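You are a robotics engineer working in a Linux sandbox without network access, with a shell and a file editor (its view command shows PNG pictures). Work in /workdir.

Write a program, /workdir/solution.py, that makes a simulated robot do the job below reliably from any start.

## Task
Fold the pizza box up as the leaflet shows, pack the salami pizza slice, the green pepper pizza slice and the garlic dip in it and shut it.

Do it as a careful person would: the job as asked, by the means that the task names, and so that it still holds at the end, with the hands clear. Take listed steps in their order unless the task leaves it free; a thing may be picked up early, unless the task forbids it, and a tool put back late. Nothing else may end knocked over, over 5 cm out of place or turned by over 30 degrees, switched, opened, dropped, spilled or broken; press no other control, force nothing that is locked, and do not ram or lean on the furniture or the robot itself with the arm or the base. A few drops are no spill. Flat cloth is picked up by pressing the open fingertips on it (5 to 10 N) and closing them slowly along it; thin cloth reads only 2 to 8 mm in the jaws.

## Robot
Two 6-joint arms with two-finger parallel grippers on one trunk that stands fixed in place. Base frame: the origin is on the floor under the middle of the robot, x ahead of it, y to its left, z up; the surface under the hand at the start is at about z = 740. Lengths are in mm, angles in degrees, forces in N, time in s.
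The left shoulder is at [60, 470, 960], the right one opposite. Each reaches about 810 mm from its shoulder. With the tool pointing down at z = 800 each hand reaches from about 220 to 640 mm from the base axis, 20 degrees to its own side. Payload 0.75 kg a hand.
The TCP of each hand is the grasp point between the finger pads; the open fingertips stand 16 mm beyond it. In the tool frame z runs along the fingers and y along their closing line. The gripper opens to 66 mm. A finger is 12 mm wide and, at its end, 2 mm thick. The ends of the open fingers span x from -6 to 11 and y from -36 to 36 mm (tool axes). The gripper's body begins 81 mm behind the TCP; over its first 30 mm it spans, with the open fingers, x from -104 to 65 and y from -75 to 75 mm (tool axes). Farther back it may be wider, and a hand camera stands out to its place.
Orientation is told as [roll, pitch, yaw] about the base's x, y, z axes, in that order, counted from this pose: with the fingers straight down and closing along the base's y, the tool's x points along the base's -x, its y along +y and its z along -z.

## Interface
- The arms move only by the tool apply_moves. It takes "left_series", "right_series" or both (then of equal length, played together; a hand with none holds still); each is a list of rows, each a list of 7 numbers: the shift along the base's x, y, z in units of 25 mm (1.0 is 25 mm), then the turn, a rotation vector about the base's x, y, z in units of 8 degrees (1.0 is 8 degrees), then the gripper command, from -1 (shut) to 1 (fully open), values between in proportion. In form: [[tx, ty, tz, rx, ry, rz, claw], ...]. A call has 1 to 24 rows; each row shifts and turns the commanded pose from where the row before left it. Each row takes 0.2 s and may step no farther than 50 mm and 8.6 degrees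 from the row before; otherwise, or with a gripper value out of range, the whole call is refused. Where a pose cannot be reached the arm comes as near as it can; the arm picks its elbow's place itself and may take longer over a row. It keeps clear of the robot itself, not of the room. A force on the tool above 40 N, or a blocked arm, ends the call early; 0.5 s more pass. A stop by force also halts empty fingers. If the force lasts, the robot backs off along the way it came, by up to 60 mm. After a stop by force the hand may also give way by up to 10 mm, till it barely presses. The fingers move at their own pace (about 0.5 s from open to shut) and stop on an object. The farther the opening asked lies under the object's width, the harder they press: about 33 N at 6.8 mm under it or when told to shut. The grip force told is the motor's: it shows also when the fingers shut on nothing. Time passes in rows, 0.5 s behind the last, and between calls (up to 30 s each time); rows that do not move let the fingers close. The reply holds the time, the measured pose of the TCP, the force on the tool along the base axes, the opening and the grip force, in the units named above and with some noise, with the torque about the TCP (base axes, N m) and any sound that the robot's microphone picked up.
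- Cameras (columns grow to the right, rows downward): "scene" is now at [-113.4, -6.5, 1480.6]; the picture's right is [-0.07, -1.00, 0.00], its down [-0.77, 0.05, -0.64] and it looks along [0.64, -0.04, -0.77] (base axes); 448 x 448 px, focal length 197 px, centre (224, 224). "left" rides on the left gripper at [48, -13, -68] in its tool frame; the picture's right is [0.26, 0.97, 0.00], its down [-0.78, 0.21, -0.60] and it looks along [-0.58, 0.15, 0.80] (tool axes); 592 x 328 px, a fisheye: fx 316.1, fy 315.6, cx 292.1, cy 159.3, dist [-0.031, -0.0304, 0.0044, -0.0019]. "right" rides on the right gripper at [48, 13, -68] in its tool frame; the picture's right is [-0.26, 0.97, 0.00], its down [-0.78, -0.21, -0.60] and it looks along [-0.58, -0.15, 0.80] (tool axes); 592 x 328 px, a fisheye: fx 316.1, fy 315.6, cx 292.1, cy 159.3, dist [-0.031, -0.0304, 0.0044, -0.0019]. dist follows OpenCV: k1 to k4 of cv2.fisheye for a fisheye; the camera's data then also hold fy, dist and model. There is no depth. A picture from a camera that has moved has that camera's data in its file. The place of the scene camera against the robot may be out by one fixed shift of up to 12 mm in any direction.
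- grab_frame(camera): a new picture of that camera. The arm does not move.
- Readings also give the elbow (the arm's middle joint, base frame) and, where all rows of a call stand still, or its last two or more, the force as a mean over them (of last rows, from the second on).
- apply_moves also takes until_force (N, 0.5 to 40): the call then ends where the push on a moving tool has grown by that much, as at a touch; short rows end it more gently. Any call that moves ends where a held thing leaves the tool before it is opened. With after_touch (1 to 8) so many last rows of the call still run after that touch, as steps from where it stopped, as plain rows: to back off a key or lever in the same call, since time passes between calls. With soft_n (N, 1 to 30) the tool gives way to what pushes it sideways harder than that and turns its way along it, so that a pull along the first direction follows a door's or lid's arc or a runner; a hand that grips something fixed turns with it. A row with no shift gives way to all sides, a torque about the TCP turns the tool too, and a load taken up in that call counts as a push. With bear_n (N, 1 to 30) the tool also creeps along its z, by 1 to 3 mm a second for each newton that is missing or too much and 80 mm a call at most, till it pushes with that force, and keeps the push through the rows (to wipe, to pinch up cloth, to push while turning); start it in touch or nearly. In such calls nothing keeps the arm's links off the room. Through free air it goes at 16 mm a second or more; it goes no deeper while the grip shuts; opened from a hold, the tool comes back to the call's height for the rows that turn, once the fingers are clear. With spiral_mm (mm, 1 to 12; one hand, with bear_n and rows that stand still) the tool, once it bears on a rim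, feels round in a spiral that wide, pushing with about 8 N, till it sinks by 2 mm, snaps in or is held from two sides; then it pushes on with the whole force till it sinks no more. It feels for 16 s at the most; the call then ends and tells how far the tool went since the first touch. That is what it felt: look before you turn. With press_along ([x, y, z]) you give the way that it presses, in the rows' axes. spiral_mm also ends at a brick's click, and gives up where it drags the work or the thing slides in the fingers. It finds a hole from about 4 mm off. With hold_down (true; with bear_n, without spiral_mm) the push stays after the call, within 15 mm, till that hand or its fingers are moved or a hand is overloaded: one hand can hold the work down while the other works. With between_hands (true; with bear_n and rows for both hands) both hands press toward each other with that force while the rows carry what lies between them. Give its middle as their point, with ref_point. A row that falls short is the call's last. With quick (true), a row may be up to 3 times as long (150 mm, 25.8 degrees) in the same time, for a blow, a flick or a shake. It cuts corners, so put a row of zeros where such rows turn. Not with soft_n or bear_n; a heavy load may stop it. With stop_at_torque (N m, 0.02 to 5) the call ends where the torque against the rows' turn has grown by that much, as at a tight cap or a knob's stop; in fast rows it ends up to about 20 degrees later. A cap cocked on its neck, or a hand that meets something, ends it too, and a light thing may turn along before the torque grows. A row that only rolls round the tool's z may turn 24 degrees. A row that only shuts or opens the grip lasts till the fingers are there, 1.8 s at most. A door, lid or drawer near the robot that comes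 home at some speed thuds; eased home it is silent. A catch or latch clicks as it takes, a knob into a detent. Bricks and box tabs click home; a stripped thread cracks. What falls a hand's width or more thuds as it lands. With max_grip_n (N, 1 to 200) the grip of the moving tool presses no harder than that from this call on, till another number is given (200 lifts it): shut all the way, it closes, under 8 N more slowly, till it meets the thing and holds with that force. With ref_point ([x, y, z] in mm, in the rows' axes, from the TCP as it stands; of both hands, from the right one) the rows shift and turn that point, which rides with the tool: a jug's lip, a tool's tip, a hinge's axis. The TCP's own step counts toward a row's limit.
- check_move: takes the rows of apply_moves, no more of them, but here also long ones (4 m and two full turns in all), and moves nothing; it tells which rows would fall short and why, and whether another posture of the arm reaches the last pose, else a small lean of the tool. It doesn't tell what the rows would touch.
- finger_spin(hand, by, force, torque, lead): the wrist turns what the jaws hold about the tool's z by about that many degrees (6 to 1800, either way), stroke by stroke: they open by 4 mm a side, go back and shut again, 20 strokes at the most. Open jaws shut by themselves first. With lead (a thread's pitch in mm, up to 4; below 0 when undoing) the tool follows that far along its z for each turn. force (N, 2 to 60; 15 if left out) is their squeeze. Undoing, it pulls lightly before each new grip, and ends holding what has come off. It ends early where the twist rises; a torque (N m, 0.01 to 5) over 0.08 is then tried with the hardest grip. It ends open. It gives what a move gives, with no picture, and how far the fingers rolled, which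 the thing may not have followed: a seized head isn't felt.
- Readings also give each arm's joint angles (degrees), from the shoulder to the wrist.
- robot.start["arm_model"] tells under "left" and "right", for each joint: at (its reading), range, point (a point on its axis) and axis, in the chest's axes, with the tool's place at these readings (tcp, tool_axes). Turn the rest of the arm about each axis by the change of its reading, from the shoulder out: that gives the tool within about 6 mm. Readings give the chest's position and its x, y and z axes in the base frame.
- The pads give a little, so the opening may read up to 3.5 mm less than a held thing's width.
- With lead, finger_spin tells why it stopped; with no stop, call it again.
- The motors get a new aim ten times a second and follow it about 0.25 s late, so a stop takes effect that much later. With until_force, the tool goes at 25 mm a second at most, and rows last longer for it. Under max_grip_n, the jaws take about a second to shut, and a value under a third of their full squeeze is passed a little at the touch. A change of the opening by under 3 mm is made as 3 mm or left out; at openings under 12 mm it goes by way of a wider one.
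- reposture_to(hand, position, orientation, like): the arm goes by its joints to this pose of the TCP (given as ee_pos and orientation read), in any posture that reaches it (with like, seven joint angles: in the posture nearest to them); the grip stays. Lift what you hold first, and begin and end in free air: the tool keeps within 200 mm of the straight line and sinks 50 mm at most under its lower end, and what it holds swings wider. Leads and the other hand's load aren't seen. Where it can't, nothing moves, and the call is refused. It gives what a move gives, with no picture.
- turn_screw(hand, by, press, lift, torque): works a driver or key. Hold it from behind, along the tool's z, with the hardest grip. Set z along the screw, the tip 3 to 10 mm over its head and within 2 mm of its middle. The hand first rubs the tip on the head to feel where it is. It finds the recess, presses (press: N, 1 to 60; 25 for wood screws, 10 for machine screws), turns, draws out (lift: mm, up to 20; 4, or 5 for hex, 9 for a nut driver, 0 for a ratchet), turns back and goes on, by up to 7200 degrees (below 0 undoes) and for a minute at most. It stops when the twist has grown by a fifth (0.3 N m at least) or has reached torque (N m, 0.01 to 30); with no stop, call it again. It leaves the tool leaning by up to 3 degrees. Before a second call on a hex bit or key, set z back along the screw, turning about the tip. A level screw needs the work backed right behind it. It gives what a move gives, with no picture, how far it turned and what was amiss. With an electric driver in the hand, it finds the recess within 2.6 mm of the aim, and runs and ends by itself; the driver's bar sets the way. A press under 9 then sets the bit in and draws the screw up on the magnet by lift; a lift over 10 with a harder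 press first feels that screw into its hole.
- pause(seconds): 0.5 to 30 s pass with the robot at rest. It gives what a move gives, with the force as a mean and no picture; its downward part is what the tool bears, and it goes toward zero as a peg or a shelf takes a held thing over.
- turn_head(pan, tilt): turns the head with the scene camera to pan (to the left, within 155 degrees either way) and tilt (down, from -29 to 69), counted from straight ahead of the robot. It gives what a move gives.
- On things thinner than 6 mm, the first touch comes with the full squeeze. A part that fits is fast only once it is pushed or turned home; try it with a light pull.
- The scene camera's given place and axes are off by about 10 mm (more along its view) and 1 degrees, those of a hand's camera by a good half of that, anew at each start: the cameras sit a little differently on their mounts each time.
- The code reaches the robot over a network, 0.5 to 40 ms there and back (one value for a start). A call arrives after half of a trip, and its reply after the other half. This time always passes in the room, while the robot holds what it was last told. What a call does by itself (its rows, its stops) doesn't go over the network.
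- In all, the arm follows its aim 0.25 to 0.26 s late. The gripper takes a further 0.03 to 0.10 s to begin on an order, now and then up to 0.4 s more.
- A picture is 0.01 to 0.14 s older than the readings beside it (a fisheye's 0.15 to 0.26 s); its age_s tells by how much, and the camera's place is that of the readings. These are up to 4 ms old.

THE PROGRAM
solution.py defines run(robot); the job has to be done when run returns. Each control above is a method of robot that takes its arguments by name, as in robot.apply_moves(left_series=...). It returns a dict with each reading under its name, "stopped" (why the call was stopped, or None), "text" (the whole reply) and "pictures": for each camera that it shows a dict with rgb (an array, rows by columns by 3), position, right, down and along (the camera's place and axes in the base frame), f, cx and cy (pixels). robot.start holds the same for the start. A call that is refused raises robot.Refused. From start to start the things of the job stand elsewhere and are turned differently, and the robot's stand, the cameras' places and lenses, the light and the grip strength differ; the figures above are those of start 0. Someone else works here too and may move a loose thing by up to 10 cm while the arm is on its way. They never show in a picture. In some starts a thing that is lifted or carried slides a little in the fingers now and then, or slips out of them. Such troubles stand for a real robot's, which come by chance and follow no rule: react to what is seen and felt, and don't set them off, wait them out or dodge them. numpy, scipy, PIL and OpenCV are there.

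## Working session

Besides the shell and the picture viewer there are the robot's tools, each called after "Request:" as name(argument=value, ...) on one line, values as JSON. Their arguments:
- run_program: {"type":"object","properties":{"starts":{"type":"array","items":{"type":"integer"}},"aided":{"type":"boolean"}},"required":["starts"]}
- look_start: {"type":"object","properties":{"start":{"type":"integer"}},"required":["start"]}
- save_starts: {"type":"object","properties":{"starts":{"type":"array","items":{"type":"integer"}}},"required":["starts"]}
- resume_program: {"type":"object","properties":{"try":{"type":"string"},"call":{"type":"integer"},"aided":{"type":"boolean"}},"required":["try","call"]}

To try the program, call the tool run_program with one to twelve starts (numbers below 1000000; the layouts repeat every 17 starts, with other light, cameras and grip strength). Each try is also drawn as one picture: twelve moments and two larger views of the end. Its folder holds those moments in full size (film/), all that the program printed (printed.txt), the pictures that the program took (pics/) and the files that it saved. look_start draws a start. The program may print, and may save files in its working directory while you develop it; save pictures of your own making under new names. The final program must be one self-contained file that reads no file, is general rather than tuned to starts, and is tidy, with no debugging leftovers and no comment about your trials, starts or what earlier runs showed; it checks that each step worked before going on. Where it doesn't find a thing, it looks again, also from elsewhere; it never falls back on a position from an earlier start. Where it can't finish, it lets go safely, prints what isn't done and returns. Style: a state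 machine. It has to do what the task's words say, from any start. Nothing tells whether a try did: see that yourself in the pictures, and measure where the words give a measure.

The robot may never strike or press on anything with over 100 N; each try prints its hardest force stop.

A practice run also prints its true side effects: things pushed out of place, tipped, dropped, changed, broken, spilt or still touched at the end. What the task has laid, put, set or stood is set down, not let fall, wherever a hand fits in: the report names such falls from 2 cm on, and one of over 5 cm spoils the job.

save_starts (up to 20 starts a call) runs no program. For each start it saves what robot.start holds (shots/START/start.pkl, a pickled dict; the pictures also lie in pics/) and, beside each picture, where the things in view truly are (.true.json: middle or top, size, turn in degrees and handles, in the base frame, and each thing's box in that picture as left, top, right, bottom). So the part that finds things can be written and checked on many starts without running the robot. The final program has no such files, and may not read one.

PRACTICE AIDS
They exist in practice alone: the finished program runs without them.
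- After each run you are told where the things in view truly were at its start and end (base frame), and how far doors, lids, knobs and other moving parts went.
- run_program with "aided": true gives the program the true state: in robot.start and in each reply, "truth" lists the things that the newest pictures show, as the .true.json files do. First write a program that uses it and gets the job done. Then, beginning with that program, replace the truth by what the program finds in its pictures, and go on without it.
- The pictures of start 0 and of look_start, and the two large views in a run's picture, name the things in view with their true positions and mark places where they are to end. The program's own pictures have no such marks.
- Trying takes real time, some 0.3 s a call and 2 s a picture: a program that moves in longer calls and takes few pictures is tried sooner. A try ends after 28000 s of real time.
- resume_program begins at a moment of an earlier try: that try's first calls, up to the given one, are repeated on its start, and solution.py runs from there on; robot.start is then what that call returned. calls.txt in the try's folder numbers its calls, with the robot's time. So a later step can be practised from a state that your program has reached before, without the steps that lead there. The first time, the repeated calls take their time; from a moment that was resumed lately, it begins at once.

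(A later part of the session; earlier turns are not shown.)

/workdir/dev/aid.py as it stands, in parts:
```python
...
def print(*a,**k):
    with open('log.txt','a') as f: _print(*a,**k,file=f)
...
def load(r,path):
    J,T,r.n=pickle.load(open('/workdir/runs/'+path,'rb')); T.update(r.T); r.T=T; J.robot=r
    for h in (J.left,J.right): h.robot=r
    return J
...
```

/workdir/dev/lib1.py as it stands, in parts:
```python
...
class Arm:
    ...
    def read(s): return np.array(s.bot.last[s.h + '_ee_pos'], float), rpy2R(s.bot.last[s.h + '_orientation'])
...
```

View /tmp/shut.png

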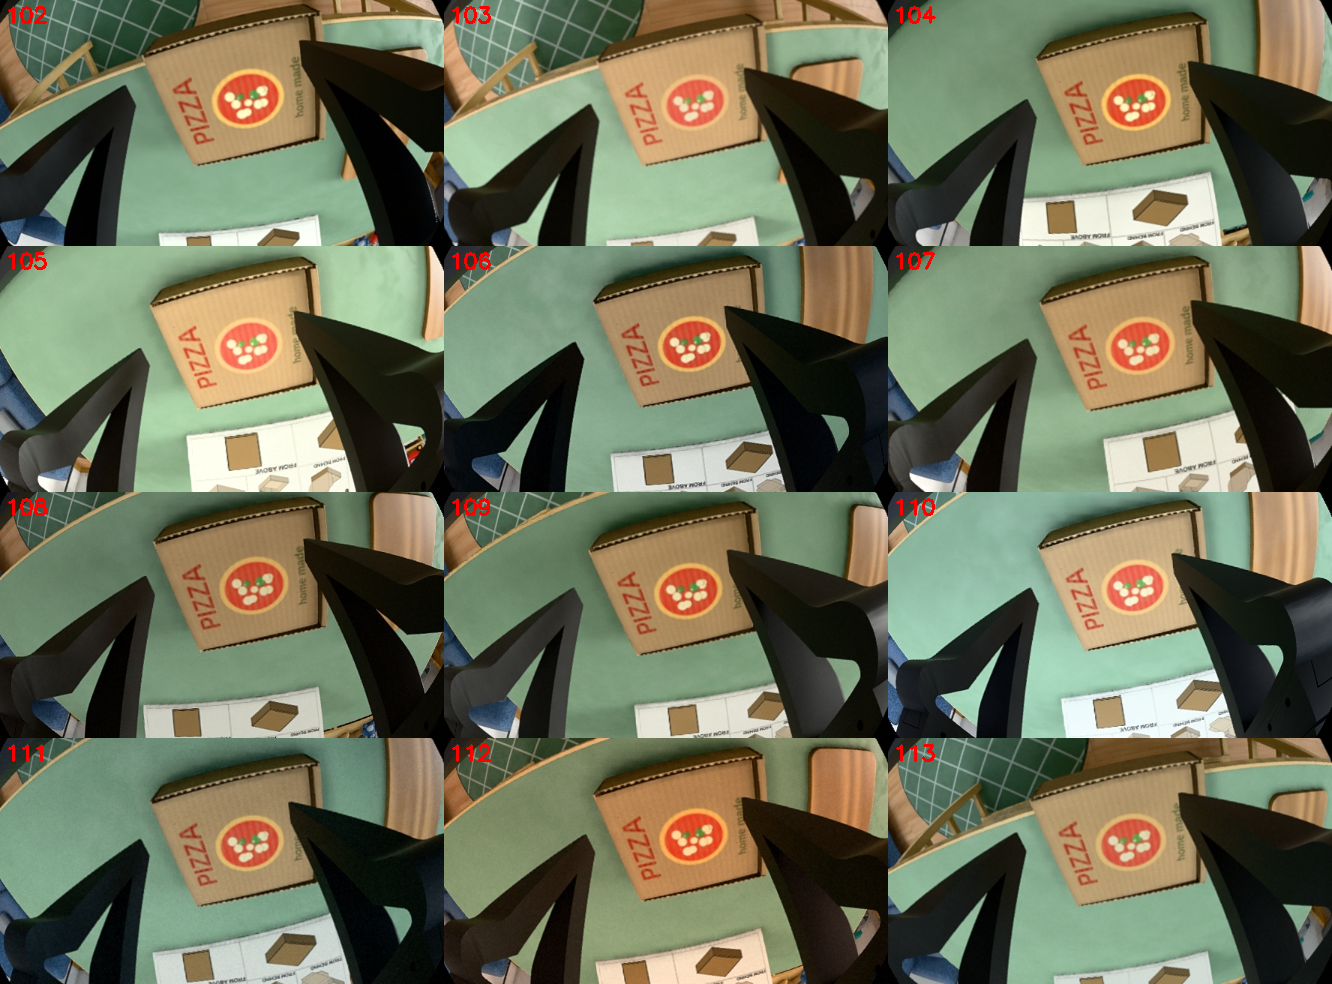

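View /tmp/packed.png

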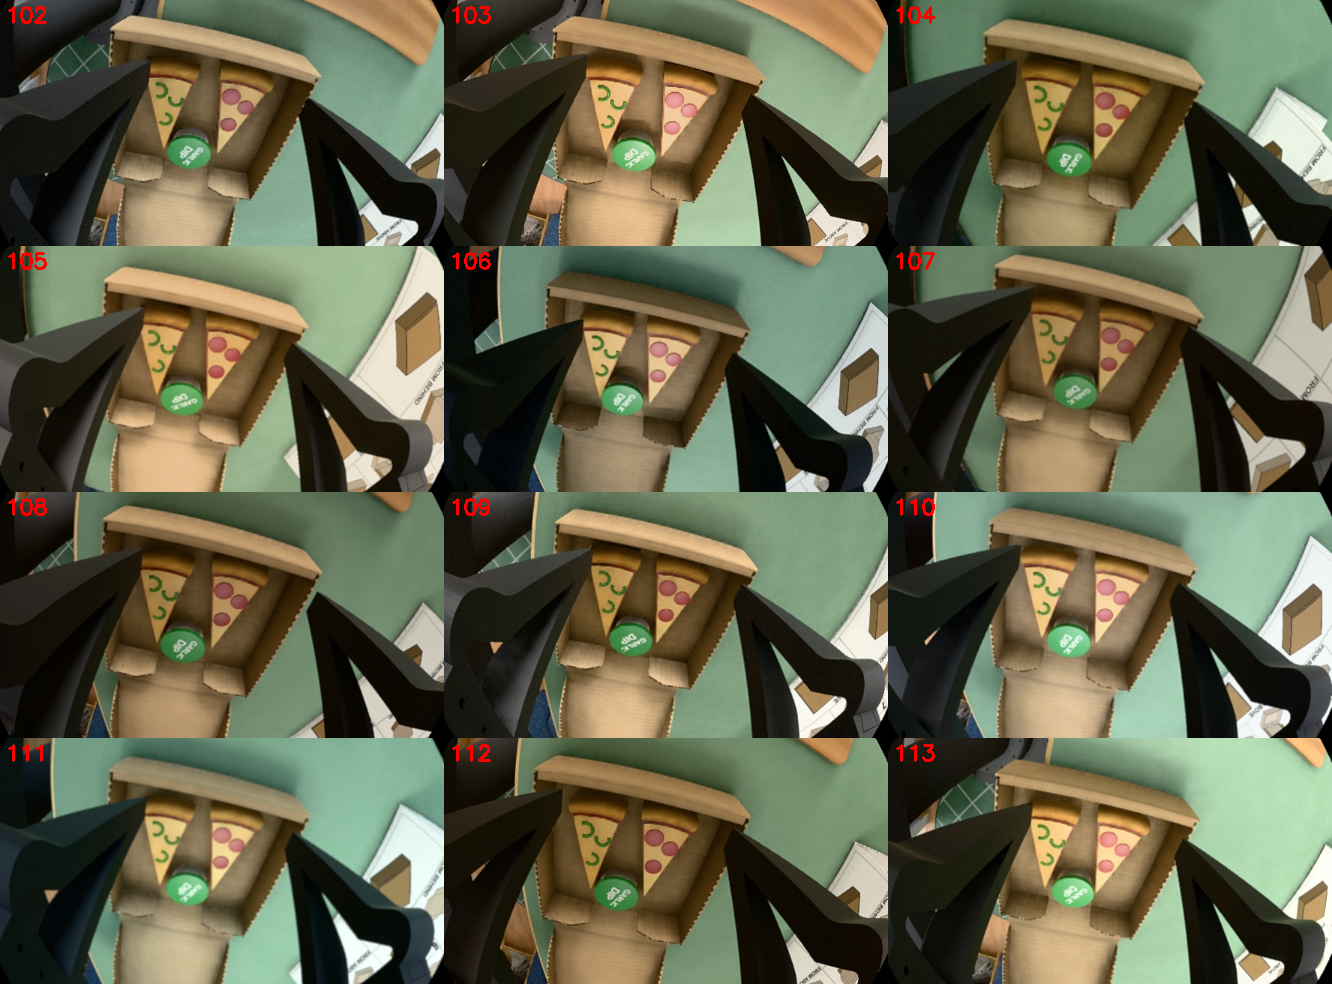

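```bash
cd /workdir && ls pics dev | head -150; find . -iname "*leaf*" | head; ls /tmp/*.png
```

```text
dev:
aid.py
an1.py
an10.py
an11.py
an12.py
an13.py
an14.py
an15.py
an16.py
an2.py
an3.py
an4.py
an5.py
an6.py
an7.py
an8.py
an9.py
angs.py
base0.py
brief.py
calls.py
chain.py
clean_v1.py
dump.py
e1.py
e10.py
e11.py
e12.py
e13.py
e14.py
e15.py
e16.py
e17.py
e18.py
e19.py
e2.py
e20.py
e21.py
e22.py
e23.py
e24.py
e25.py
e26.py
e27.py
e28.py
e29.py
e3.py
e30.py
e31.py
e32.py
e33.py
e34.py
e35.py
e36.py
e37.py
e38.py
e39.py
e4.py
e40.py
e41.py
e42.py
e43.py
e44.py
e45.py
e46.py
e47.py
e48.py
e49.py
e5.py
e6.py
e7.py
e71.py
e8.py
e9.py
f_tray_041.py
f_tray_043.py
final.py
flatfit.py
fold.py
food.pkl
food32.pkl
kin.py
lib1.py
logger.py
mk.sh
mock.py
mont.py
off.py
old
old_front.py
plan.py
reach.py
regress.py
see.py
sub.py
sweep.py
t1.py
tl.sh
top.py
truth.py
vt.py

pics:
/tmp/a.png
/tmp/b.png
/tmp/f0.png
/tmp/f00.png
/tmp/f01.png
/tmp/f02.png
/tmp/f03.png
/tmp/f04.png
/tmp/f05.png
/tmp/f06.png
/tmp/f07.png
/tmp/f08.png
/tmp/f09.png
/tmp/f1.png
/tmp/f10.png
/tmp/f11.png
/tmp/f12.png
/tmp/f13.png
/tmp/f14.png
/tmp/f15.png
/tmp/f16.png
/tmp/f17.png
/tmp/f18.png
/tmp/f19.png
/tmp/f2.png
/tmp/f20.png
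/tmp/f21.png
/tmp/f22.png
/tmp/f23.png
/tmp/f3.png
/tmp/f4.png
/tmp/f5.png
/tmp/f6.png
/tmp/m0.png
/tmp/m1.png
/tmp/m2.png
/tmp/m3.png
/tmp/m4.png
/tmp/m5.png
/tmp/packed.png
/tmp/r0.png
/tmp/s111.png
/tmp/s133.png
/tmp/s146.png
/tmp/s222.png
/tmp/s230.png
/tmp/s236.png
/tmp/s240.png
/tmp/s244.png
/tmp/s261.png
/tmp/s274.png
/tmp/s278.png
/tmp/s299.png
/tmp/s314.png
/tmp/s325.png
/tmp/s350.png
/tmp/s359.png
/tmp/s369.png
/tmp/s372.png
/tmp/s381.png
/tmp/s387.png
/tmp/s415.png
/tmp/s416.png
/tmp/s424.png
/tmp/s592.png
/tmp/s600.png
/tmp/s618.png
/tmp/s622.png
/tmp/s644.png
/tmp/s647.png
/tmp/sc0.png
/tmp/sc1.png
/tmp/shut.png
```

```bash
cd /workdir && ls runs | head -12; ls runs/00[1-4]*; ls shots/3 shots/3/pics; sed -n 1,40p dev/e1.py
```

```text
003_start2
004_start3
005_start3
006_start14
006_start3
006_start9
007_start3
008_start3
009_start14
010_start14
011_start14
012_start14
runs/003_start2:
calls.txt
film.png
printed.txt
solution.py

runs/004_start3:
calls.txt
film.png
log.pkl
printed.txt
solution.py
shots/3:
pics
start.pkl

shots/3/pics:
000_left.json
000_left.png
000_left.true.json
000_right.json
000_right.png
000_right.true.json
000_scene.json
000_scene.png
000_scene.true.json
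def run(robot):
    A = Arms(robot)
    print(robot.start['text'])
    r = A.go('right', [400, -60, 1020], rpy2R([0, -20, 0]))
    print(r['text']); print(r.keys(), r['pictures'].keys())
    robot.grab_frame(camera='right')
    for p, o in [([480, -70, 1000], [0, -30, 0]), ([520, -120, 980], [0, -35, 0]), ([520, -40, 980], [0, -35, 0]), ([520, 40, 980], [0, -35, 0]), ([520, 40, 900], [0, -35, 0]), ([520, -40, 900], [0, -35, 0]), ([520, -120, 900], [0, -35, 0])]:
        A.go('right', p, rpy2R(o), still=2)
        r = robot.grab_frame(camera='right')
    print(r['text']); print(r.keys())
    robot.grab_frame(camera='scene')
```

```bash
cd /workdir && python3 - <<'E'
import glob,cv2,numpy as np
best=[]
for f in glob.glob('runs/075_start10[4578]/pics/*_right.png')+glob.glob('runs/075_start10[4578]/pics/*_left.png')+glob.glob('shots/*/pics/*_right.png'):
    im=cv2.imread(f); w=((im.min(2)>170)&(im.max(2).astype(int)-im.min(2)<35)).mean(); best.append((w,f))
best.sort(reverse=True); print(best[:8])
ims=[cv2.imread(f) for _,f in best[:4]]
cv2.imwrite('/tmp/leaf_hand.png',np.vstack([np.hstack(ims[:2]),np.hstack(ims[2:])]))
import json
for k in (2,3,5,12,13):
    t=json.load(open('shots/%d/pics/000_scene.true.json'%k))
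    print(k,[ (n,v) for n,v in (t.items() if isinstance(t,dict) else [(x.get('name'),x) for x in t]) if 'leaf' in str(n) or 'sheet' in str(n) or 'instr' in str(n)])
E
```

```text
[(np.float64(0.13426994067237968), 'runs/075_start104/pics/355_left.png'), (np.float64(0.12650379037574158), 'shots/2/pics/000_right.png'), (np.float64(0.12180702043506922), 'runs/075_start105/pics/316_left.png'), (np.float64(0.1181299439683586), 'runs/075_start105/pics/484_right.png'), (np.float64(0.1168579021094265), 'runs/075_start105/pics/047_left.png'), (np.float64(0.11461766644693475), 'runs/075_start107/pics/475_right.png'), (np.float64(0.11408721984179301), 'runs/075_start104/pics/105_right.png'), (np.float64(0.11348467369808833), 'runs/075_start105/pics/155_left.png')]
2 []
3 []
5 []
12 []
13 []
```

View /tmp/leaf_hand.png

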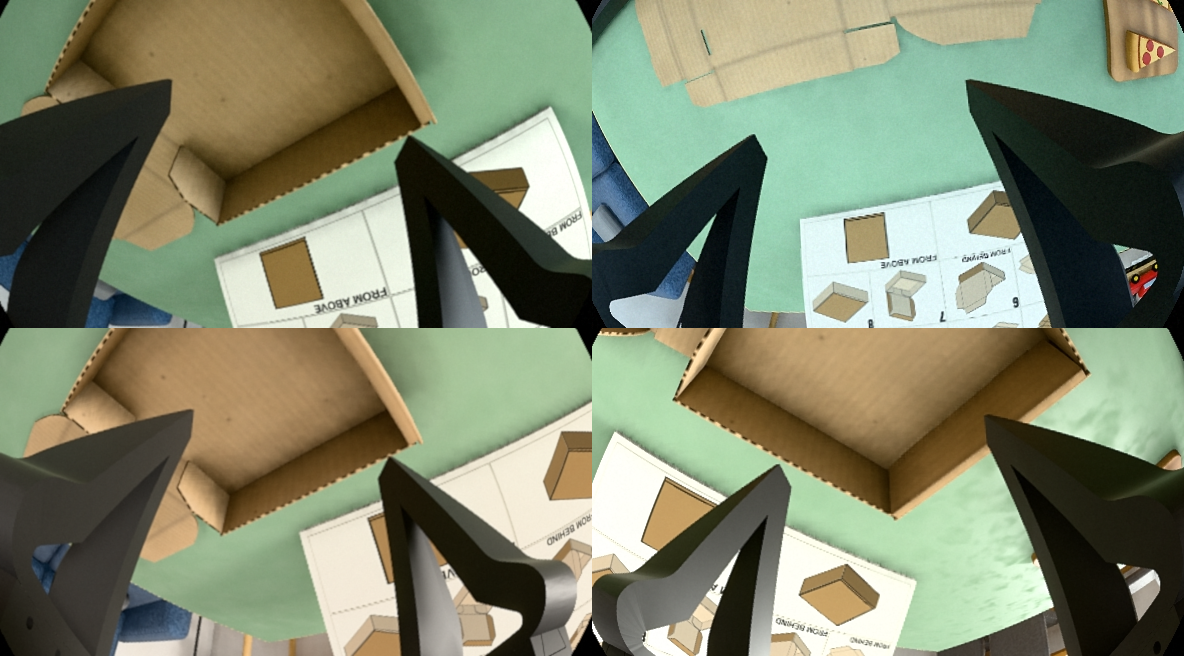

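```bash
cd /workdir && cat dev/base0.py dev/e1.py > solution.py && python3 -c "import ast;ast.parse(open('solution.py').read())" && wc -l solution.py && sed -n 1,70p dev/base0.py
```

```text
64 solution.py
import math, time
import numpy as np
import cv2
from scipy.spatial.transform import Rotation as Rot

R0 = np.diag([-1.0, 1.0, -1.0])
def rpy2R(o):
    return Rot.from_euler('xyz', o, degrees=True).as_matrix() @ R0
def R2rpy(R):
    return Rot.from_matrix(R @ R0).as_euler('xyz', degrees=True)
def rays(pic, uv):
    uv = np.asarray(uv, float).reshape(-1, 2)
    x = (uv[:, 0] - pic['cx']) / pic['f']; y = (uv[:, 1] - pic['cy']) / pic.get('fy', pic['f'])
    if pic.get('model') == 'fisheye':
        k = pic['dist']; rd = np.hypot(x, y) + 1e-12; t = rd.copy()
        for _ in range(12):
            t2 = t * t
            f = t * (1 + t2 * (k[0] + t2 * (k[1] + t2 * (k[2] + t2 * k[3])))) - rd
            t -= f / (1 + t2 * (3 * k[0] + t2 * (5 * k[1] + t2 * (7 * k[2] + t2 * 9 * k[3]))))
        d = np.c_[np.sin(t) * x / rd, np.sin(t) * y / rd, np.cos(t)]
    else:
        d = np.c_[x, y, np.ones_like(x)]; d /= np.linalg.norm(d, axis=1)[:, None]
    return d @ np.array([pic['right'], pic['down'], pic['along']])
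def project(pic, P):
    P = np.asarray(P, float).reshape(-1, 3)
    c = (P - pic['position']) @ np.array([pic['right'], pic['down'], pic['along']]).T
    if pic.get('model') == 'fisheye':
        k = pic['dist']; r = np.hypot(c[:, 0], c[:, 1]) + 1e-12; t = np.minimum(np.arctan2(r, c[:, 2]), 1.35); t2 = t * t
        s = t * (1 + t2 * (k[0] + t2 * (k[1] + t2 * (k[2] + t2 * k[3])))) / r
    else:
        s = 1 / np.maximum(c[:, 2], 1e-6)
    return np.c_[pic['cx'] + pic['f'] * c[:, 0] * s, pic['cy'] + pic.get('fy', pic['f']) * c[:, 1] * s]
def onplane(pic, uv, z):
    d = rays(pic, uv); p = np.asarray(pic['position'])
    return p + d * ((z - p[2]) / d[:, 2])[:, None]

class Arms:
    def __init__(s, robot):
        s.r = robot; s.last = robot.start
        s.cmd = {h: [np.array(robot.start[h + '_ee_pos'], float), rpy2R(robot.start[h + '_orientation']), 1.0] for h in ('left', 'right')}
    def pos(s, h): return np.array(s.last[h + '_ee_pos'], float)
    def rot(s, h): return rpy2R(s.last[h + '_orientation'])
    def go(s, h, p=None, R=None, g=None, step=40, turn=8, still=0, **kw):
        p0, Q0, g0 = s.cmd[h]
        p = p0 if p is None else np.array(p, float); R = Q0 if R is None else R; g = g0 if g is None else g
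        rv = Rot.from_matrix(R @ Q0.T).as_rotvec(degrees=True)
        n = max(1, math.ceil(np.linalg.norm(p - p0) / step), math.ceil(np.linalg.norm(rv) / turn))
        rows = [list((p - p0) / n / 25) + list(rv / n / 8) + [g] for _ in range(n)] + [[0] * 6 + [g]] * still
        while rows:
            s.last = s.r.apply_moves(**{h + '_series': [[float(x) for x in r] for r in rows[:24]]}, **kw); rows = rows[24:]
        s.cmd[h] = [p, R, g]
        print(h, 'cmd', p.round(1), R2rpy(R).round(1), 'got', s.last[h + '_ee_pos'], s.last[h + '_orientation'], 'F', s.last[h + '_wrist_force'], 'stop', s.last['stopped'])
        return s.last
```

Request:
run_program(starts=[2], aided=true)

```text
start 2: the program ran to its end; ended at 10 s after 17 calls; force stops 0; side effects: none; picture: runs/076_start2/film.png
truly, at the start (base frame, mm): pizza box middle [264.0, -195.0, 741.0], turned -5.0 degrees; salami pizza slice middle [442.0, 290.0, 761.0], turned -90.0 degrees; pizza box inside top [264.0, -193.0, 743.0], turned -5.0 degrees; green pepper pizza slice middle [355.0, 289.0, 761.0], turned 90.0 degrees; garlic dip middle [260.0, 290.0, 764.0], turned -90.0 degrees; pizza serving board middle [350.0, 290.0, 746.0], turned -90.0 degrees; pizza box right back ear middle [385.0, -90.0, 741.0], turned to 0.0 degrees (shut 90.0, open 0.0); pizza box back wall middle [275.0, -79.0, 741.0], turned to -0.0 degrees (shut 90.0, open 0.0); pizza box right lid wing middle [386.0, 25.0, 741.0], turned to 0.0 degrees (shut 90.0, open 0.0); pizza box lid middle [285.0, 32.0, 741.0], turned to 0.0 degrees (shut 90.0, open 0.0); pizza box lid flap middle [295.0, 138.0, 741.0], turned to 0.0 degrees (shut 90.0, open 0.0); pizza box right side middle [375.0, -205.0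, 741.0], turned to 0.0 degrees (shut 90.0, open 0.0); pizza box left back ear middle [164.0, -69.0, 741.0], turned to 0.0 degrees (shut 90.0, open 0.0); pizza box left lid wing middle [185.0, 44.0, 741.0], turned to 0.0 degrees (shut 90.0, open 0.0); pizza box left side middle [153.0, -184.0, 741.0], turned to -0.0 degrees (shut 90.0, open 0.0); pizza box right front ear middle [363.0, -322.0, 741.0], turned to -0.0 degrees (shut 90.0, open 0.0)
truly, at the end (base frame, mm): pizza box middle [264.0, -195.0, 741.0], turned -5.0 degrees; salami pizza slice middle [442.0, 290.0, 761.0], turned -90.0 degrees; pizza box inside top [264.0, -193.0, 743.0], turned -5.0 degrees; green pepper pizza slice middle [355.0, 289.0, 761.0], turned 90.0 degrees; garlic dip middle [260.0, 290.0, 764.0], turned -90.0 degrees; pizza box right side middle [375.0, -205.0, 741.0], turned to 0.0 degrees (shut 90.0, open 0.0); pizza box leaflet middle [710.0, -78.0, 873.0], turned -90.0 degrees; pizza box right back ear middle [385.0, -90.0, 741.0], turned to 0.0 degrees (shut 90.0, open 0.0); pizza serving board middle [350.0, 290.0, 746.0], turned -90.0 degrees; pizza box right front ear middle [363.0, -322.0, 741.0], turned to -0.0 degrees (shut 90.0, open 0.0); pizza box right lid wing middle [386.0, 25.0, 741.0], turned to 0.0 degrees (shut 90.0, open 0.0); pizza box back wall middle [275.0, -79.0, 741.0], turned to -0.0 degrees (shut 90.0, open 0.0); pizza box lid flap middle [295.0, 138.0, 741.0], turned to 0.0 degrees (shut 90.0, open 0.0); pizza box front wall middle [253.0, -310.0, 741.0], turned to -0.0 degrees (shut 90.0, open 0.0); pizza box lid middle [285.0, 32.0, 741.0], turned to 0.0 degrees (shut 90.0, open 0.0); pizza box wall top middle [250.0, -338.0, 741.0], turned to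 -0.0 degrees (shut 90.0, open 0.0)
truly, parts that move: pizza box right back ear turns from 90 (shut) to 0 (open) degrees: 0 at the start, 0 to 0 on the way, 0 at the end; pizza box back wall turns from 90 (shut) to 0 (open) degrees: -0 at the start, -0 to -0 on the way, -0 at the end; pizza box right lid wing turns from 90 (shut) to 0 (open) degrees: 0 at the start, 0 to 0 on the way, 0 at the end; pizza box lid turns from 90 (shut) to 0 (open) degrees: 0 at the start, 0 to 0 on the way, 0 at the end; pizza box lid flap turns from 90 (shut) to 0 (open) degrees: 0 at the start, 0 to 0 on the way, 0 at the end; pizza box right side turns from 90 (shut) to 0 (open) degrees: 0 at the start, 0 to 0 on the way, 0 at the end; pizza box left back ear turns from 90 (shut) to 0 (open) degrees: 0 at the start, 0 to 0 on the way, 0 at the end; pizza box left lid wing turns from 90 (shut) to 0 (open) degrees: 0 at the start, 0 to 0 on the way, 0 at the end
0.1
right_joint angles: [55.2, 32.3, 0.0, 51.1, 0.0, 98.1, 54.8]
right_elbow: [179.9, -297.1, 1182.0]
chest position: [0.0, 0.0, 960.1]
chest axes: [[1.0, -0.0002, 0.0], [0.0002, 1.0, 0.0], [0.0, 0.0, 1.0]]
head pan, tilt: [-5.3, 68.3]
right cmd [ 400.  -60. 1020.] [  0. -20.   0.] got [401.2, -58.6, 1012.1] [-0.9, -19.1, 0.8] F [7.5, 10.0, 2.1] stop None
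clock: 1.2
left_ee_pos: [431.6, 265.6, 977.5]
left_orientation: [0.6, 1.5, -0.2]
left_wrist_force: [-3.0, 1.0, -1.3]
left_moment: [-0.02, -0.12, 0.01]
left_opening: 65.9
left_finger_force: 0.1
left_joint angles: [28.7, 15.0, 0.0, 86.0, 0.2, 80.7, 28.4]
left_elbow: [179.1, 404.8, 1234.0]
right_ee_pos: [401.2, -58.6, 1012.1]
right_orientation: [-0.9, -19.1, 0.8]
right_wrist_force: [7.5, 10.0, 2.1]
right_moment: [-0.06, 0.1, 0.04]
right_opening: 65.9
right_finger_force: 0.0
right_joint angles: [56.3, 28.9, 0.0, 59.7, -16.4, 81.4, 56.7]
right_elbow: [168.7, -306.0, 1194.0]
right joints allow a turn about the tool's z of: [110.0, -230.0]
chest position: [0.0, 0.0, 960.1]
chest axes: [[1.0, 0.0, 0.0], [0.0, 1.0, 0.0], [0.0, 0.0, 1.0]]
head pan, tilt: [-5.3, 68.3]
dict_keys(['stopped', 'text', 'clock', 'left_ee_pos', 'left_orientation', 'left_wrist_force', 'left_moment', 'left_opening', 'left_finger_force', 'left_joint angles', 'left_elbow', 'right_ee_pos', 'right_orientation', 'right_wrist_force', 'right_moment', 'right_opening', 'right_finger_force', 'right_joint angles', 'right_elbow', "right joints allow a turn about the tool's z of", 'chest position', 'chest axes', 'head pan, tilt', 'truth', 'pictures']) dict_keys([])
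right cmd [ 480.  -70. 1000.] [  0. -30.   0.] got [476.2, -67.9, 1001.0] [0.2, -29.4, 0.5] F [-5.0, -6.4, -2.3] stop None
right cmd [ 520. -120.  980.] [  0. -35.   0.] got [517.8, -117.2, 967.5] [-0.6, -33.7, 1.1] F [7.4, 7.8, 0.1] stop None
right cmd [520. -40. 980.] [  0. -35.   0.] got [516.7, -39.9, 979.2] [0.0, -34.4, 0.6] F [-8.6, -10.0, -2.9] stop None
right cmd [520.  40. 980.] [  0. -35.   0.] got [516.5, -5.1, 974.4] [-0.5, -34.3, 1.0] F [-3.7, -4.7, 0.4] stop None
right cmd [520.  40. 900.] [  0. -35.   0.] got [514.2, -7.4, 880.8] [-1.3, -34.0, 1.5] F [5.4, 7.4, -1.8] stop None
right cmd [520. -40. 900.] [  0. -35.   0.] got [516.7, -89.3, 884.4] [-0.9, -34.1, 1.0] F [6.9, 7.3, -1.8] stop None
right cmd [ 520. -120.  900.] [  0. -35.   0.] got [518.0, -165.0, 890.7] [-0.1, -34.2, 0.2] F [6.6, 5.4, -1.5] stop None
taken
dict_keys(['stopped', 'text', 'taken', 'truth', 'pictures'])
```

```bash
cd /workdir && cp dev/clean_v1.py solution.py && ls runs/076_start2/pics/*.png && python3 - <<'E'
import glob,cv2,numpy as np
fs=sorted(glob.glob('runs/076_start2/pics/*_right.png'))
ims=[cv2.imread(f)[::-1,::-1] for f in fs[-8:]]
cv2.imwrite('/tmp/leaf2.png',np.vstack([np.hstack(ims[i:i+2]) for i in (0,2,4,6)]))
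E
```

```text
runs/076_start2/pics/000_left.png
runs/076_start2/pics/000_right.png
runs/076_start2/pics/000_scene.png
runs/076_start2/pics/002_right.png
runs/076_start2/pics/004_right.png
runs/076_start2/pics/006_right.png
runs/076_start2/pics/009_right.png
runs/076_start2/pics/011_right.png
runs/076_start2/pics/013_right.png
runs/076_start2/pics/015_right.png
runs/076_start2/pics/017_right.png
runs/076_start2/pics/018_scene.png
```

View /tmp/leaf2.png

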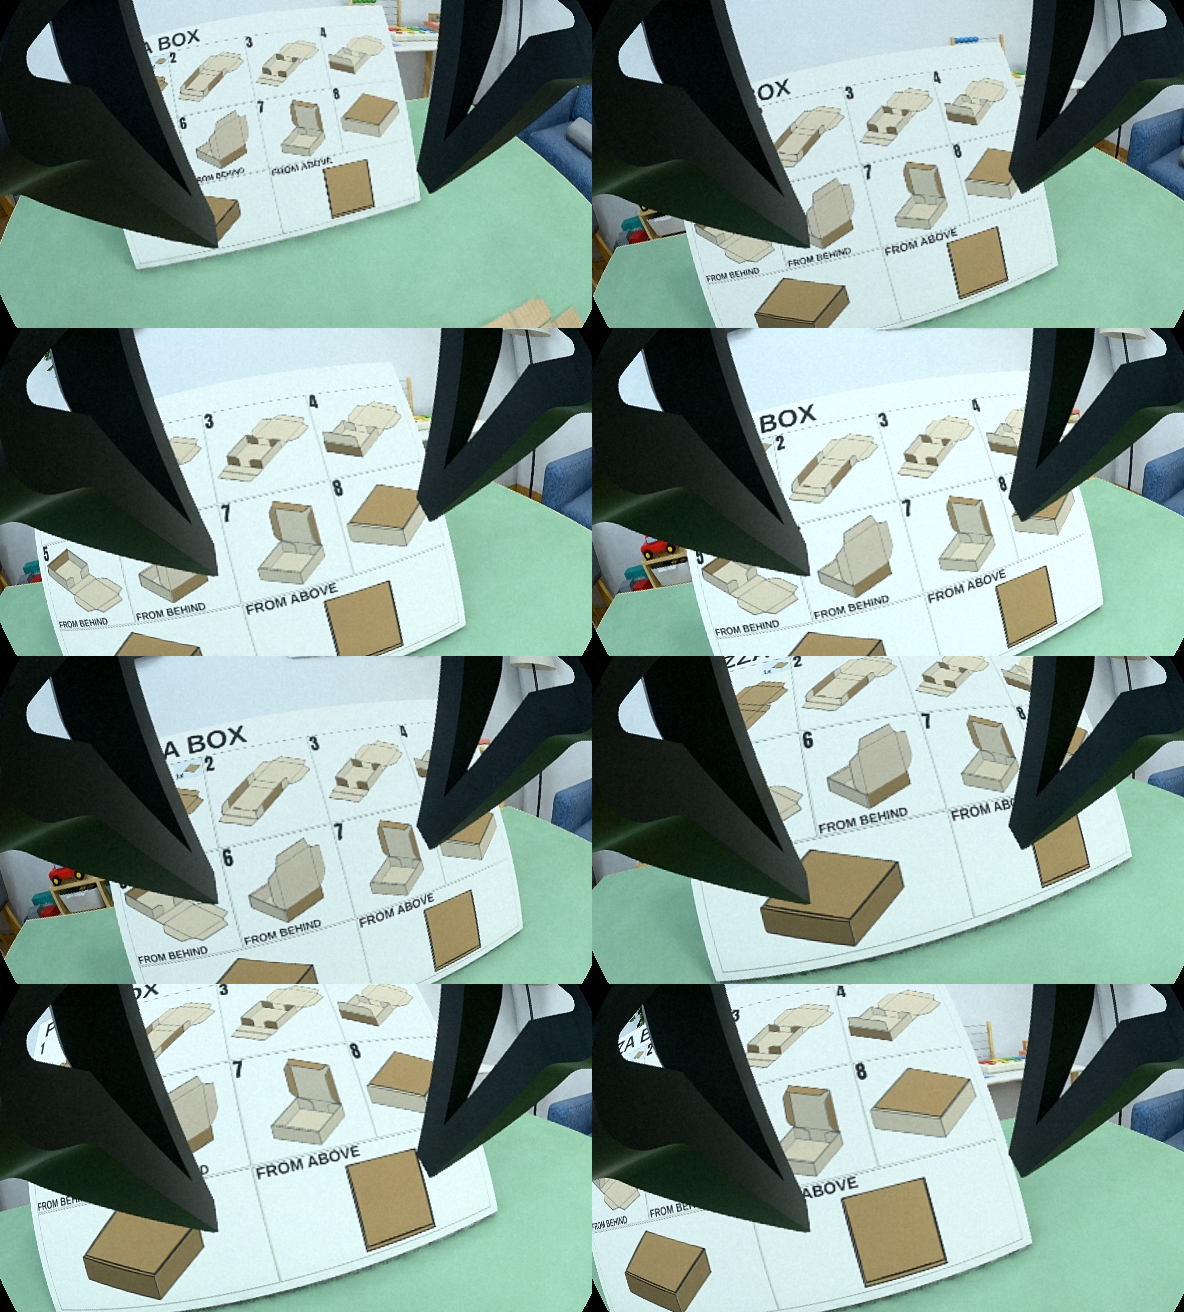

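```bash
cd /workdir && cp -r src dev/src_v1 && cat dev/aid.py dev/mk.sh dev/tl.sh dev/mock.py dev/brief.py; cat dev/see.py dev/truth.py
```

```text
import pickle, traceback, time
np.set_printoptions(precision=1,suppress=True,linewidth=220)
NAMES={'right side':'side+','left side':'side-','right front ear':'front ear+','left front ear':'front ear-','right back ear':'back ear+','left back ear':'back ear-','front wall':'front','wall top':'top','inner wall':'inner','back wall':'back','lid':'lid','right lid wing':'wing+','left lid wing':'wing-','lid flap':'flap'}
def ab(k): return ''.join(w[0] for w in k.split()[:-1])+(k.split()[-1][0] if ' ' in k else k[:2])+(k[-1] if k[-1] in '+-' else '')
_print=print; OUT=[]
def print(*a,**k):
    with open('log.txt','a') as f: _print(*a,**k,file=f)
class Logged:
    def __init__(s, robot):
        s._r = robot; s.start = robot.start; s.Refused = robot.Refused; s.log = [('start', {}, robot.start)]; s.T={}; s.now={}; s.n=0; s.clock=0; s._up(robot.start)
    def _up(s,r):
        t=r.get('truth'); t=(t['things'] if isinstance(t,dict) else t) or []; s.clock=r.get('clock',s.clock)
        s.now={NAMES.get(x['name'].replace('pizza box ',''),x['name']):x for x in t}; s.T.update(s.now)
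    def __getattr__(s, name):
        if name.startswith('__'): raise AttributeError(name)
        f = getattr(s._r, name)
        def g(**kw):
            try: r = f(**kw)
            except s.Refused as e: print('REFUSED',str(e)[:200]); raise
            s.n+=1
            for line in r['text'].splitlines():
                if line.startswith('heard'): print('#%d'%s.n,line)
            if r.get('stopped'): print('#%d STOP'%s.n,r['stopped'][:90])
            if 'out of reach' in r['text']: print('#%d SHORT'%s.n,r['text'][r['text'].index('out of reach'):][:120].replace('\n',' '))
            q={k:v for k,v in r.items() if k not in('text','truth')}; q['truth']={k:{a:b for a,b in v.items() if a in('centre','yaw','now')} for k,v in (s._up(r) or s.now).items()}
            if r.get('pictures'): q['pictures']={c:dict(p,rgb=cv2.imencode('.jpg',p['rgb'],[1,96,cv2.IMWRITE_JPEG_SAMPLING_FACTOR,0x111111])[1]) for c,p in r['pictures'].items()}
            q['n']=s.n; s.log.append((name, kw, q)); return r
        return g
    def ang(s,n): return s.T[n]['now'] if n in s.T else -99
    def state(s,only=None):
        b=s.now.get('pizza box')
        return ('%.0f,%.0f,%.0f y%.0f t%.0f '%(*b['centre'],b['yaw'],b.get('tilt',0)) if b else '')+' '.join('%s=%.0f'%(ab(k),s.now[k]['now']) for k in only or CREASES if k in s.now and abs(s.now[k]['now'])>1.5)
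    def save(s):
        with open('log.pkl', 'wb') as f: pickle.dump(s.log, f)
def _fnote(f,tag):
    A=f.hand; B=f.belief; w=A.opening(); r=A.robot
    loc=lambda s:B.local(A.point(fingertip(w,s)))-f.middle
    i,o=loc(-f.outer),loc(f.outer); F=np.array(A.reading('wrist_force'))
    print('  #%d %s %s i%.0f,%.0f o%.0f,%.0f F%.0f,%.0f w%.0f/%.0f a%.0f'%(r.n,f.name,tag,i@f.out,i[2],o@f.out,o[2],F[2],F@B.direction(f.out),w,A.reading('finger_force'),r.ang(f.name)))
Flap.note=_fnote
def _hnote(H,tag):
    B=H.belief; F=np.array(H.reading('wrist_force'))@rot_z(B.x[38])
    print('  #%d'%H.robot.n,tag,'p%.0f,%.0f,%.0f'%tuple(B.local(H.point())),'F%.0f,%.0f,%.0f'%tuple(F),'w%.0f/%.0f'%(H.opening(),H.reading('finger_force')),H.robot.state())
Hand.note=_hnote
def _jnote(J,H,view,fit):
    r=J.robot; B=J.belief; b=r.now.get('pizza box'); r.log.append(('note',('belief',H.name,H.joints(),B.x.copy(),B.cov.copy(),dict(B.mounts),J.guesses),{}))
    d=fit.x[36:39]-vec(*b['centre'][:2],b['yaw']) if b else np.zeros(3); d[2]=wrap(d[2])
    show=[k for k,c in enumerate(CREASES) if c in J.guesses[0] or (c in r.now and abs(fit.x[40+k]-r.ang(c))>8)]
    print(' #%d look %s n%d %.2f s%.1f at %.0f,%.0f,%.0f off %.0f,%.0f,%.1f z%.1f'%(r.n,H.name[0],fit.count,fit.share,fit.surprise,*fit.x[36:39],*d,fit.x[39]-740),
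          ' '.join('%s=%.0f~%.0f(%.0f)'%(ab(CREASES[k]),fit.x[40+k],fit.cov[40+k,40+k]**.5,r.ang(CREASES[k])) for k in show))
Job.note=_jnote
def _dnote(f,H,tag,pose):
    r=H.robot; t=r.now.get(f.name); B=H.belief; o=''
    if t:
        c=vec(*t['centre'])+(0 if f.round else rot_z(t['yaw'])@vec(17.5,0,0)); c[2]=t['foot_top_z'][0]+f.height
        b=r.T['pizza box']; l=(c-vec(*b['centre']))@rot_z(b['yaw'])
        o='true uv %.0f,%.0f y%.0f foot %.0f tilt %.0f'%(l[0],l[1],wrap(t['yaw']-b['yaw']+90),t['foot_top_z'][0]-740,t['tilt'])
        if pose is not None: o+=' err %.0f,%.0f,%.1f,%.0f'%(*(pose[:3]-c),0 if f.round else wrap(pose[3]-t['yaw']))
    print('  #%d %s %s m%.2f tip z%.1f w%.0f/%.1f'%(r.n,f.name[:3],tag,f.match,H.point(TIP)[2]-740,H.opening(),H.reading('finger_force')),o)
Food.note=_dnote
import sys,types
_m=sys.modules['sol']=types.ModuleType('sol')
for _c in list(globals().values()):
    if isinstance(_c,type) and _c.__module__==Job.__module__ and _c is not Job: _c.__module__='sol'; setattr(_m,_c.__name__,_c)
for _c in (salami_pattern,pepper_pattern,dip_pattern): _c.__module__='sol'; setattr(_m,_c.__name__,_c)
Job.__module__='sol'; _m.Job=Job
def ckpt(J,name):
    r=J.robot; hs=(J.left,J.right); keep=[(h.robot,h.reply) for h in hs]; J.robot=None
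    for h in hs: h.robot=None; h.reply={k:v for k,v in h.reply.items() if k!='pictures'}
    try: pickle.dump((J,r.T,r.n),open('ck_%d.pkl'%r.n,'wb'))
    except Exception as e: print('NOCK',e)
    J.robot=r
    for h in hs: h.robot=r
    print('== %s CK %d t=%.0f'%(name,r.n,r.clock),r.state())
def load(r,path):
    J,T,r.n=pickle.load(open('/workdir/runs/'+path,'rb')); T.update(r.T); r.T=T; J.robot=r
    for h in (J.left,J.right): h.robot=r
    return J
UNTIL=None
class Enough(Exception): pass
def _wrap(name,is_state):
    f=getattr(Job,name)
    def g(J,*a,**k):
        if is_state and name==UNTIL: ckpt(J,name); raise Enough()
        ckpt(J,name+(' '+a[0] if a and isinstance(a[0],str) else '')); return f(J,*a,**k)
    setattr(Job,name,g)
for _n in ('survey','fold_sides','fold_ears','raise_front','roll_front','lock_front','crease_lid','raise_lid','pack','shut'): _wrap(_n,True)
_wrap('crease',False)
def main(r): Job(r).run()
def run(robot):
    r = Logged(robot); t=time.time()
    try: main(r)
    except Enough: pass
    except Exception: print(''.join(traceback.format_exc().splitlines(True)[-9:])); _print('CRASH')
    finally: print('END t=%.0f real=%.0f'%(r.clock,time.time()-t),r.state()); r.save()
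def resumed(r,*cks):
    """the checkpoint that matches the moment resumed from"""
    def miss(c):
        J=pickle.load(open('/workdir/runs/'+c,'rb'))[0]; q=max((J.left.reply,J.right.reply),key=lambda q:q['clock'])
        return sum(norm(np.array(q[h+'_ee_pos'])-r.start[h+'_ee_pos']) for h in SIDE)
    cks=['%s_start%s/ck_%s.pkl'%tuple(c.split('/')) for c in cks]; c=min(cks,key=miss); print('RESUME',c,'%.1f'%miss(c))
    J=load(r,c); J.left.partner,J.right.partner=J.right,J.left; J.foods=foods()
    for h in (J.left,J.right): h.reply=r.start; h.played=h.told,h.rest,h.force
    return J
#!/bin/bash
cd /workdir; cat src/*.py dev/aid.py "$@" > solution.py; python3 -m py_compile solution.py && echo built
#!/bin/bash
# tl.sh RUN PATTERN : log from the first line matching
sed -n "/$2/,\$p" /workdir/runs/${1/_/_start}/log.txt | sed -E 's/ (fr|to|in|si\+|si-|fe\+|fe-|be\+|be-)=(8[7-9]|9[0-3])//g; s/ z0\.[0-9]//' | cut -c1-${4:-150} | head -${3:-60}
import sys,os,glob,json,pickle,runpy
os.makedirs('/tmp/mock',exist_ok=True); os.chdir('/tmp/mock'); open('log.txt','w').close()
exec(compile(open('/workdir/solution.py').read(),'solution.py','exec'))
s=int(sys.argv[1]); st=pickle.load(open('/workdir/shots/%d/start.pkl'%s,'rb')); TT={}
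for f in glob.glob('/workdir/shots/%d/pics/*.true.json'%s):
    for t in json.load(open(f))['things']: TT[t['name']]=t
W=Belief(); b=TT['pizza box']; W.x[36:39]=(*b['centre'][:2],b['yaw']); sal=TT['salami pizza slice']['centre']; bx,by=sal[0]-92,sal[1]
FOOD={n:vec(*TT[n]['centre'][:2],TT[n]['yaw'],752) for n in ('salami pizza slice','green pepper pizza slice','garlic dip')}
def poly(im,v,pts,c):
    pts=np.array(pts,float); P=np.vstack([np.linspace(a,b,30) for a,b in zip(pts,np.roll(pts,-1,0))]); cv2.fillPoly(im,[np.round((v.project(P)-.5).clip(-2000,2000)*8).astype(np.int32)],c,shift=3)
def rect(x0,x1,y0,y1,z): return [(x0,y0,z),(x1,y0,z),(x1,y1,z),(x0,y1,z)]
class Mock:
    class Refused(Exception): pass
    def __init__(m):
        m.clock=0; m.click=False; m.pose={h:(np.array(st[h+'_ee_pos'],float),from_rpy(st[h+'_orientation'])) for h in SIDE}; m.open={h:66. for h in SIDE}; m.held=None; m.rest={}
        m.q={h:np.array(st[h+'_joint angles'],float)[[0,1,3,4,5,6]] for h in SIDE}; m.v={h:View(st['pictures'][h]) for h in SIDE}
        m.dark={h:cv2.morphologyEx((m.v[h].light<62).astype(np.uint8),cv2.MORPH_CLOSE,np.ones((15,15)))>0 for h in SIDE}
        m.mount={h:mount_from_fingers(h,View(st['pictures'][h]),66) for h in SIDE}; m.start=dict(m.reply(),pictures=st['pictures'])
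    def actual(m,h):
        q=inverse(h,*m.pose[h],m.q[h]); m.q[h]=m.q[h] if q is None else q
        H=Hand.__new__(Hand); H.name=h; m.rest[h]=np.clip(m.rest.get(h,m.q[h]),m.q[h]-PLAY,m.q[h]+PLAY); return m.rest[h]-H.give(m.q[h],TIP,NO_FORCE)
    def reply(m):
        r={'clock':m.clock,'stopped':None,'text':'heard: click, click' if m.click else ''}; m.click=False
        for h in SIDE:
            q=m.actual(h); p,R=forward(h,q); M=R@DOWNWARD.T
            r.update({h+'_ee_pos':p,h+'_orientation':np.degrees([math.atan2(M[2,1],M[2,2]),-math.asin(M[2,0]),math.atan2(M[1,0],M[0,0])]),h+'_opening':m.open[h],h+'_finger_force':5,h+'_wrist_force':[0,0,0],h+'_joint angles':np.insert(q,2,0)})
        r['truth']=[dict(name='pizza box',centre=[*W.x[36:38],741],yaw=W.x[38])]+[dict(name=c,now=W.angle(c)) for c in CREASES]+[dict(name=n,centre=[f[0],f[1],f[3]+9],yaw=f[2],tilt=0,foot_top_z=[f[3],0]) for n,f in FOOD.items()]; return r
    def apply_moves(m,left_series=None,right_series=None,**k):
        for h,rows in (('left',left_series),('right',right_series)):
            for row in rows or []:
                row=np.array(row); assert norm(row[:3])<=2.001 and norm(row[3:6])<=1.076
                p,R=m.pose[h]; m.pose[h]=(p+row[:3]*25,rot(row[3:6]*8)@R); m.open[h]=(row[6]+1)*33; m.clock+=.2; q=m.actual(h)
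                if m.pose[h][0][0]<240: raise m.Refused('x<240')
                if h=='left':
                    p,R=forward(h,q); yaw=math.degrees(math.atan2(R[1,1],R[0,1]))
                    for n,f in FOOD.items():
                        w=50 if 'dip' in n else 37
                        if m.held is None and m.open[h]<w and norm(p[:2]-f[:2])<28 and p[2]<f[3]+26: m.held=(n,rot_z(-yaw)@(f[[0,1,3]]-p),f[2]-yaw,w)
                    if m.held:
                        n,d,a,w=m.held; FOOD[n][[0,1,3]]=p+rot_z(yaw)@d; FOOD[n][2]=yaw+a
                        if m.open[h]>w: m.held=None; FOOD[n][3]=743
                        else: m.open[h]=w
        m.clock+=.8; return m.reply()
    def pause(m,seconds): m.clock+=seconds; return m.reply()
    def turn_head(m,**k): return m.reply()
    def grab_frame(m,camera):
        pic=dict(st['pictures'][camera]); v=View(pic)
        if camera!='scene':
            p,R=forward(camera,m.actual(camera)); v.place,v.axes=p+R@m.mount[camera][0],m.mount[camera][1]@R.T
        im=np.zeros_like(pic['rgb']); im[:]=(150,110,80); P=v.on_level(np.dstack(np.meshgrid(np.arange(v.width)+.5,np.arange(v.height)+.5)),740)
        im[(P[...,0]>bx-195)&(P[...,0]<bx+600)&(P[...,1]>by-945)&(P[...,1]<by+255)]=(110,165,125)
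        poly(im,v,rect(bx+255,bx+600,by-520,by-125,740),(230,230,230)); poly(im,v,rect(bx-140,bx+140,by-85,by+85,752),(160,108,68))
        im[shadow(v.project,W.frames(),im.shape[:2])>0]=(175,145,105)
        for n,f in FOOD.items():
            at=lambda pts,z:[f[[0,1,3]]+rot_z(f[2])@vec(x,y,z) for x,y in pts]; ring=lambda x,y,r:[(x+r*cos(a),y+r*sin(a)) for a in range(0,360,30)]
            if 'dip' in n: poly(im,v,at(ring(0,0,25.5),24),(50,160,80)); poly(im,v,at(ring(0,0,8),24),(230,230,230))
            else:
                poly(im,v,at([(-57,0),(45,-25),(45,25)],10),(235,195,100)); poly(im,v,at([(45,-25),(55,-28),(55,28),(45,25)],15),(215,145,65))
                Q=(v.on_level(np.dstack(np.meshgrid(np.arange(v.width)+.5,np.arange(v.height)+.5)),f[3]+12.5)-f[[0,1,3]])@rot_z(f[2])
                im[abs((salami_pattern if 'sal' in n else pepper_pattern)(Q[...,0]-17.5,Q[...,1]))>.5]=(190,50,40) if 'sal' in n else (70,140,40)
        if camera!='scene': im[m.dark[camera]]=pic['rgb'][m.dark[camera]]
        pic['rgb']=im; r=m.reply(); r['pictures']={camera:pic}; return r
M=Mock()
def after(obj,name,fn):
    f=getattr(obj,name) if obj else globals()[name]
    def g(*a,**k): r=f(*a,**k); fn(*a); return r
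    setattr(obj,name,g) if obj else globals().__setitem__(name,g)
def put(**k):
    for c,a in k.items(): W.expect(c,a,1)
after(Flap,'crack',lambda f:put(**{f.name:28})); after(Flap,'sweep',lambda f,*a:put(**{f.name:70})); after(Flap,'press_over',lambda f,e,h:put(**{f.name:85 if 'side' in f.name else e-55}))
after(None,'fold_ear',lambda B,h,n,*a:put(**{n:92}))
def moved(B,*a): W.x[36:39]=B.x[36:39]+vec(4,-3,1)
after(None,'carry',moved); after(None,'drag',moved)
after(Front,'raise_wall',lambda f:put(front=33,top=33)); after(Front,'tuck',lambda f:(put(front=90,top=80,inner=100),setattr(f.hand,'clicks',2)))
def clicked(*a):
    if W.angle('top')==80: put(top=88,inner=92,**{'side+':90,'side-':90}); M.click=True
after(None,'press_front',clicked); after(Lid,'lift',lambda l:put(back=14))
after(Lid,'push',lambda l,a,b:put(back=42) if b==20 else put(back=88,lid=90) if b>160 else 0)
run(M); _print(''.join(l for l in open('log.txt') if not l.startswith('  #'))[-int(sys.argv[2]) if len(sys.argv)>2 else -1500:])
import sys,glob,re
for d in sorted(glob.glob('/workdir/runs/%s_start*'%sys.argv[1])):
    out=[]; 
    for l in open(d+'/log.txt'):
        w=l.split()
        if not w: continue
        if l.startswith('=='):
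            k=w.index('CK'); out.append('[%s@%s]'%(w[k-1].replace('fold_','').replace('_front',''),w[k+1]))
        elif l.startswith('  #'):
            if len(w)>2 and w[2].startswith('top'): out.append(('c' if w[2]=='top' else 's')+w[-1][1:])
            elif len(w)>2 and w[2]=='held' and w[-1][0]=='a': out.append('p'+w[-1][1:])
        elif l.startswith(' #'):
            if w[1]=='look' and float(w[4])<0.85: out.append('?%s:%s,%s'%(w[0],w[3],w[4]))
        elif 'heard' in l: out.append('<%s>'%' '.join(w[2:]))
        elif 'STOP' in l: out.append('STOP%s(%s)'%(w[0],'force' if 'force' in l else 'left' if 'left the' in l else l[20:70]))
        else: out.append('{%s}'%l.strip()[:int(sys.argv[2]) if len(sys.argv)>2 else 110])
    print(d[-10:],' '.join(out))
exec(open('/workdir/dev/off.py').read())
import types,os
m=sys.modules['sol']=types.ModuleType('sol'); m.__dict__.update({k:v for k,v in globals().items() if callable(v)})
from PIL import Image
def replay(d,calls,draw=True):
    L=readlog(d); fs=[]
    J=pickle.load(open(sorted(glob.glob('/workdir/runs/%s/ck_*.pkl'%d),key=lambda f:int(f.split('_')[-1][:-4]))[-1],'rb'))[0]
    for i,(name,kw,r) in enumerate(L):
        if name=='note' and kw[0]=='belief' and L[i-1][2].get('n') in calls:
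            g=L[i-1][2]; _,h,q,x,cov,mounts,guesses=kw; B=Belief(); B.x,B.cov,B.mounts=x.copy(),cov.copy(),mounts
            v=View(g['pictures'][h]); B.aim_camera(v,h,q,B.x); fit=B.explain(v,h,q,guesses,J.room); B.aim_camera(v,h,q,fit.x)
            own,_,at,nm=B.silhouette(v,fit.x); card=card_mask(v)*J.room.backdrop(v); found,miss,tell=find_edges(v,at,nm,3)
            b=g['truth'].get('pizza box'); print(g['n'],fit.count,'%.2f'%fit.share,fit.x[36:39],b and (b['centre'],b['yaw']),{c:'%.0f~%.1f'%(a,s) for c,a,s in zip(CREASES,fit.x[40:],np.diag(fit.cov)[40:]**.5) if c in guesses[0]})
            im=v.rgb.copy()
            for p,f,ms,t in zip(at,found,miss,tell): cv2.circle(im,tuple((p-.5).round().astype(int)),2,(0,0,255) if f and abs(ms)<1.8 else (255,0,0) if t else (255,255,255),-1)
            fs.append('/tmp/s%d.png'%g['n']); Image.fromarray(im).save(fs[-1])
    return fs
if __name__=='__main__':
    fs=[]
    for a in sys.argv[1:]:
        d,c=a.split(':'); fs+=replay(d.replace('_','_start'),[int(k) for k in c.split(',')])
    os.system('python3 /workdir/dev/mont.py %d 1 %s'%(min(3,len(fs)) if len(fs)!=4 else 2,' '.join(fs)))
import sys,pickle,numpy as np
run,a,b=sys.argv[1],int(sys.argv[2]),int(sys.argv[3]); n,s=run.split('_'); keys=sys.argv[4].split(',')
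for name,kw,q in pickle.load(open('/workdir/runs/%s_start%s/log.pkl'%(n,s),'rb')):
    if a<=q.get('n',-1)<=b:
        h='left' if 'left_series' in kw else 'right' if 'right_series' in kw else None; T=q['truth']
        print(q['n'],h and h[0],h and np.round(q[h+'_ee_pos']),h and np.round(q[h+'_wrist_force']),' '.join('%s=%.0f'%(k,T[k]['now']) for k in keys if k in T), T.get('pizza box',{}).get('centre'))
```

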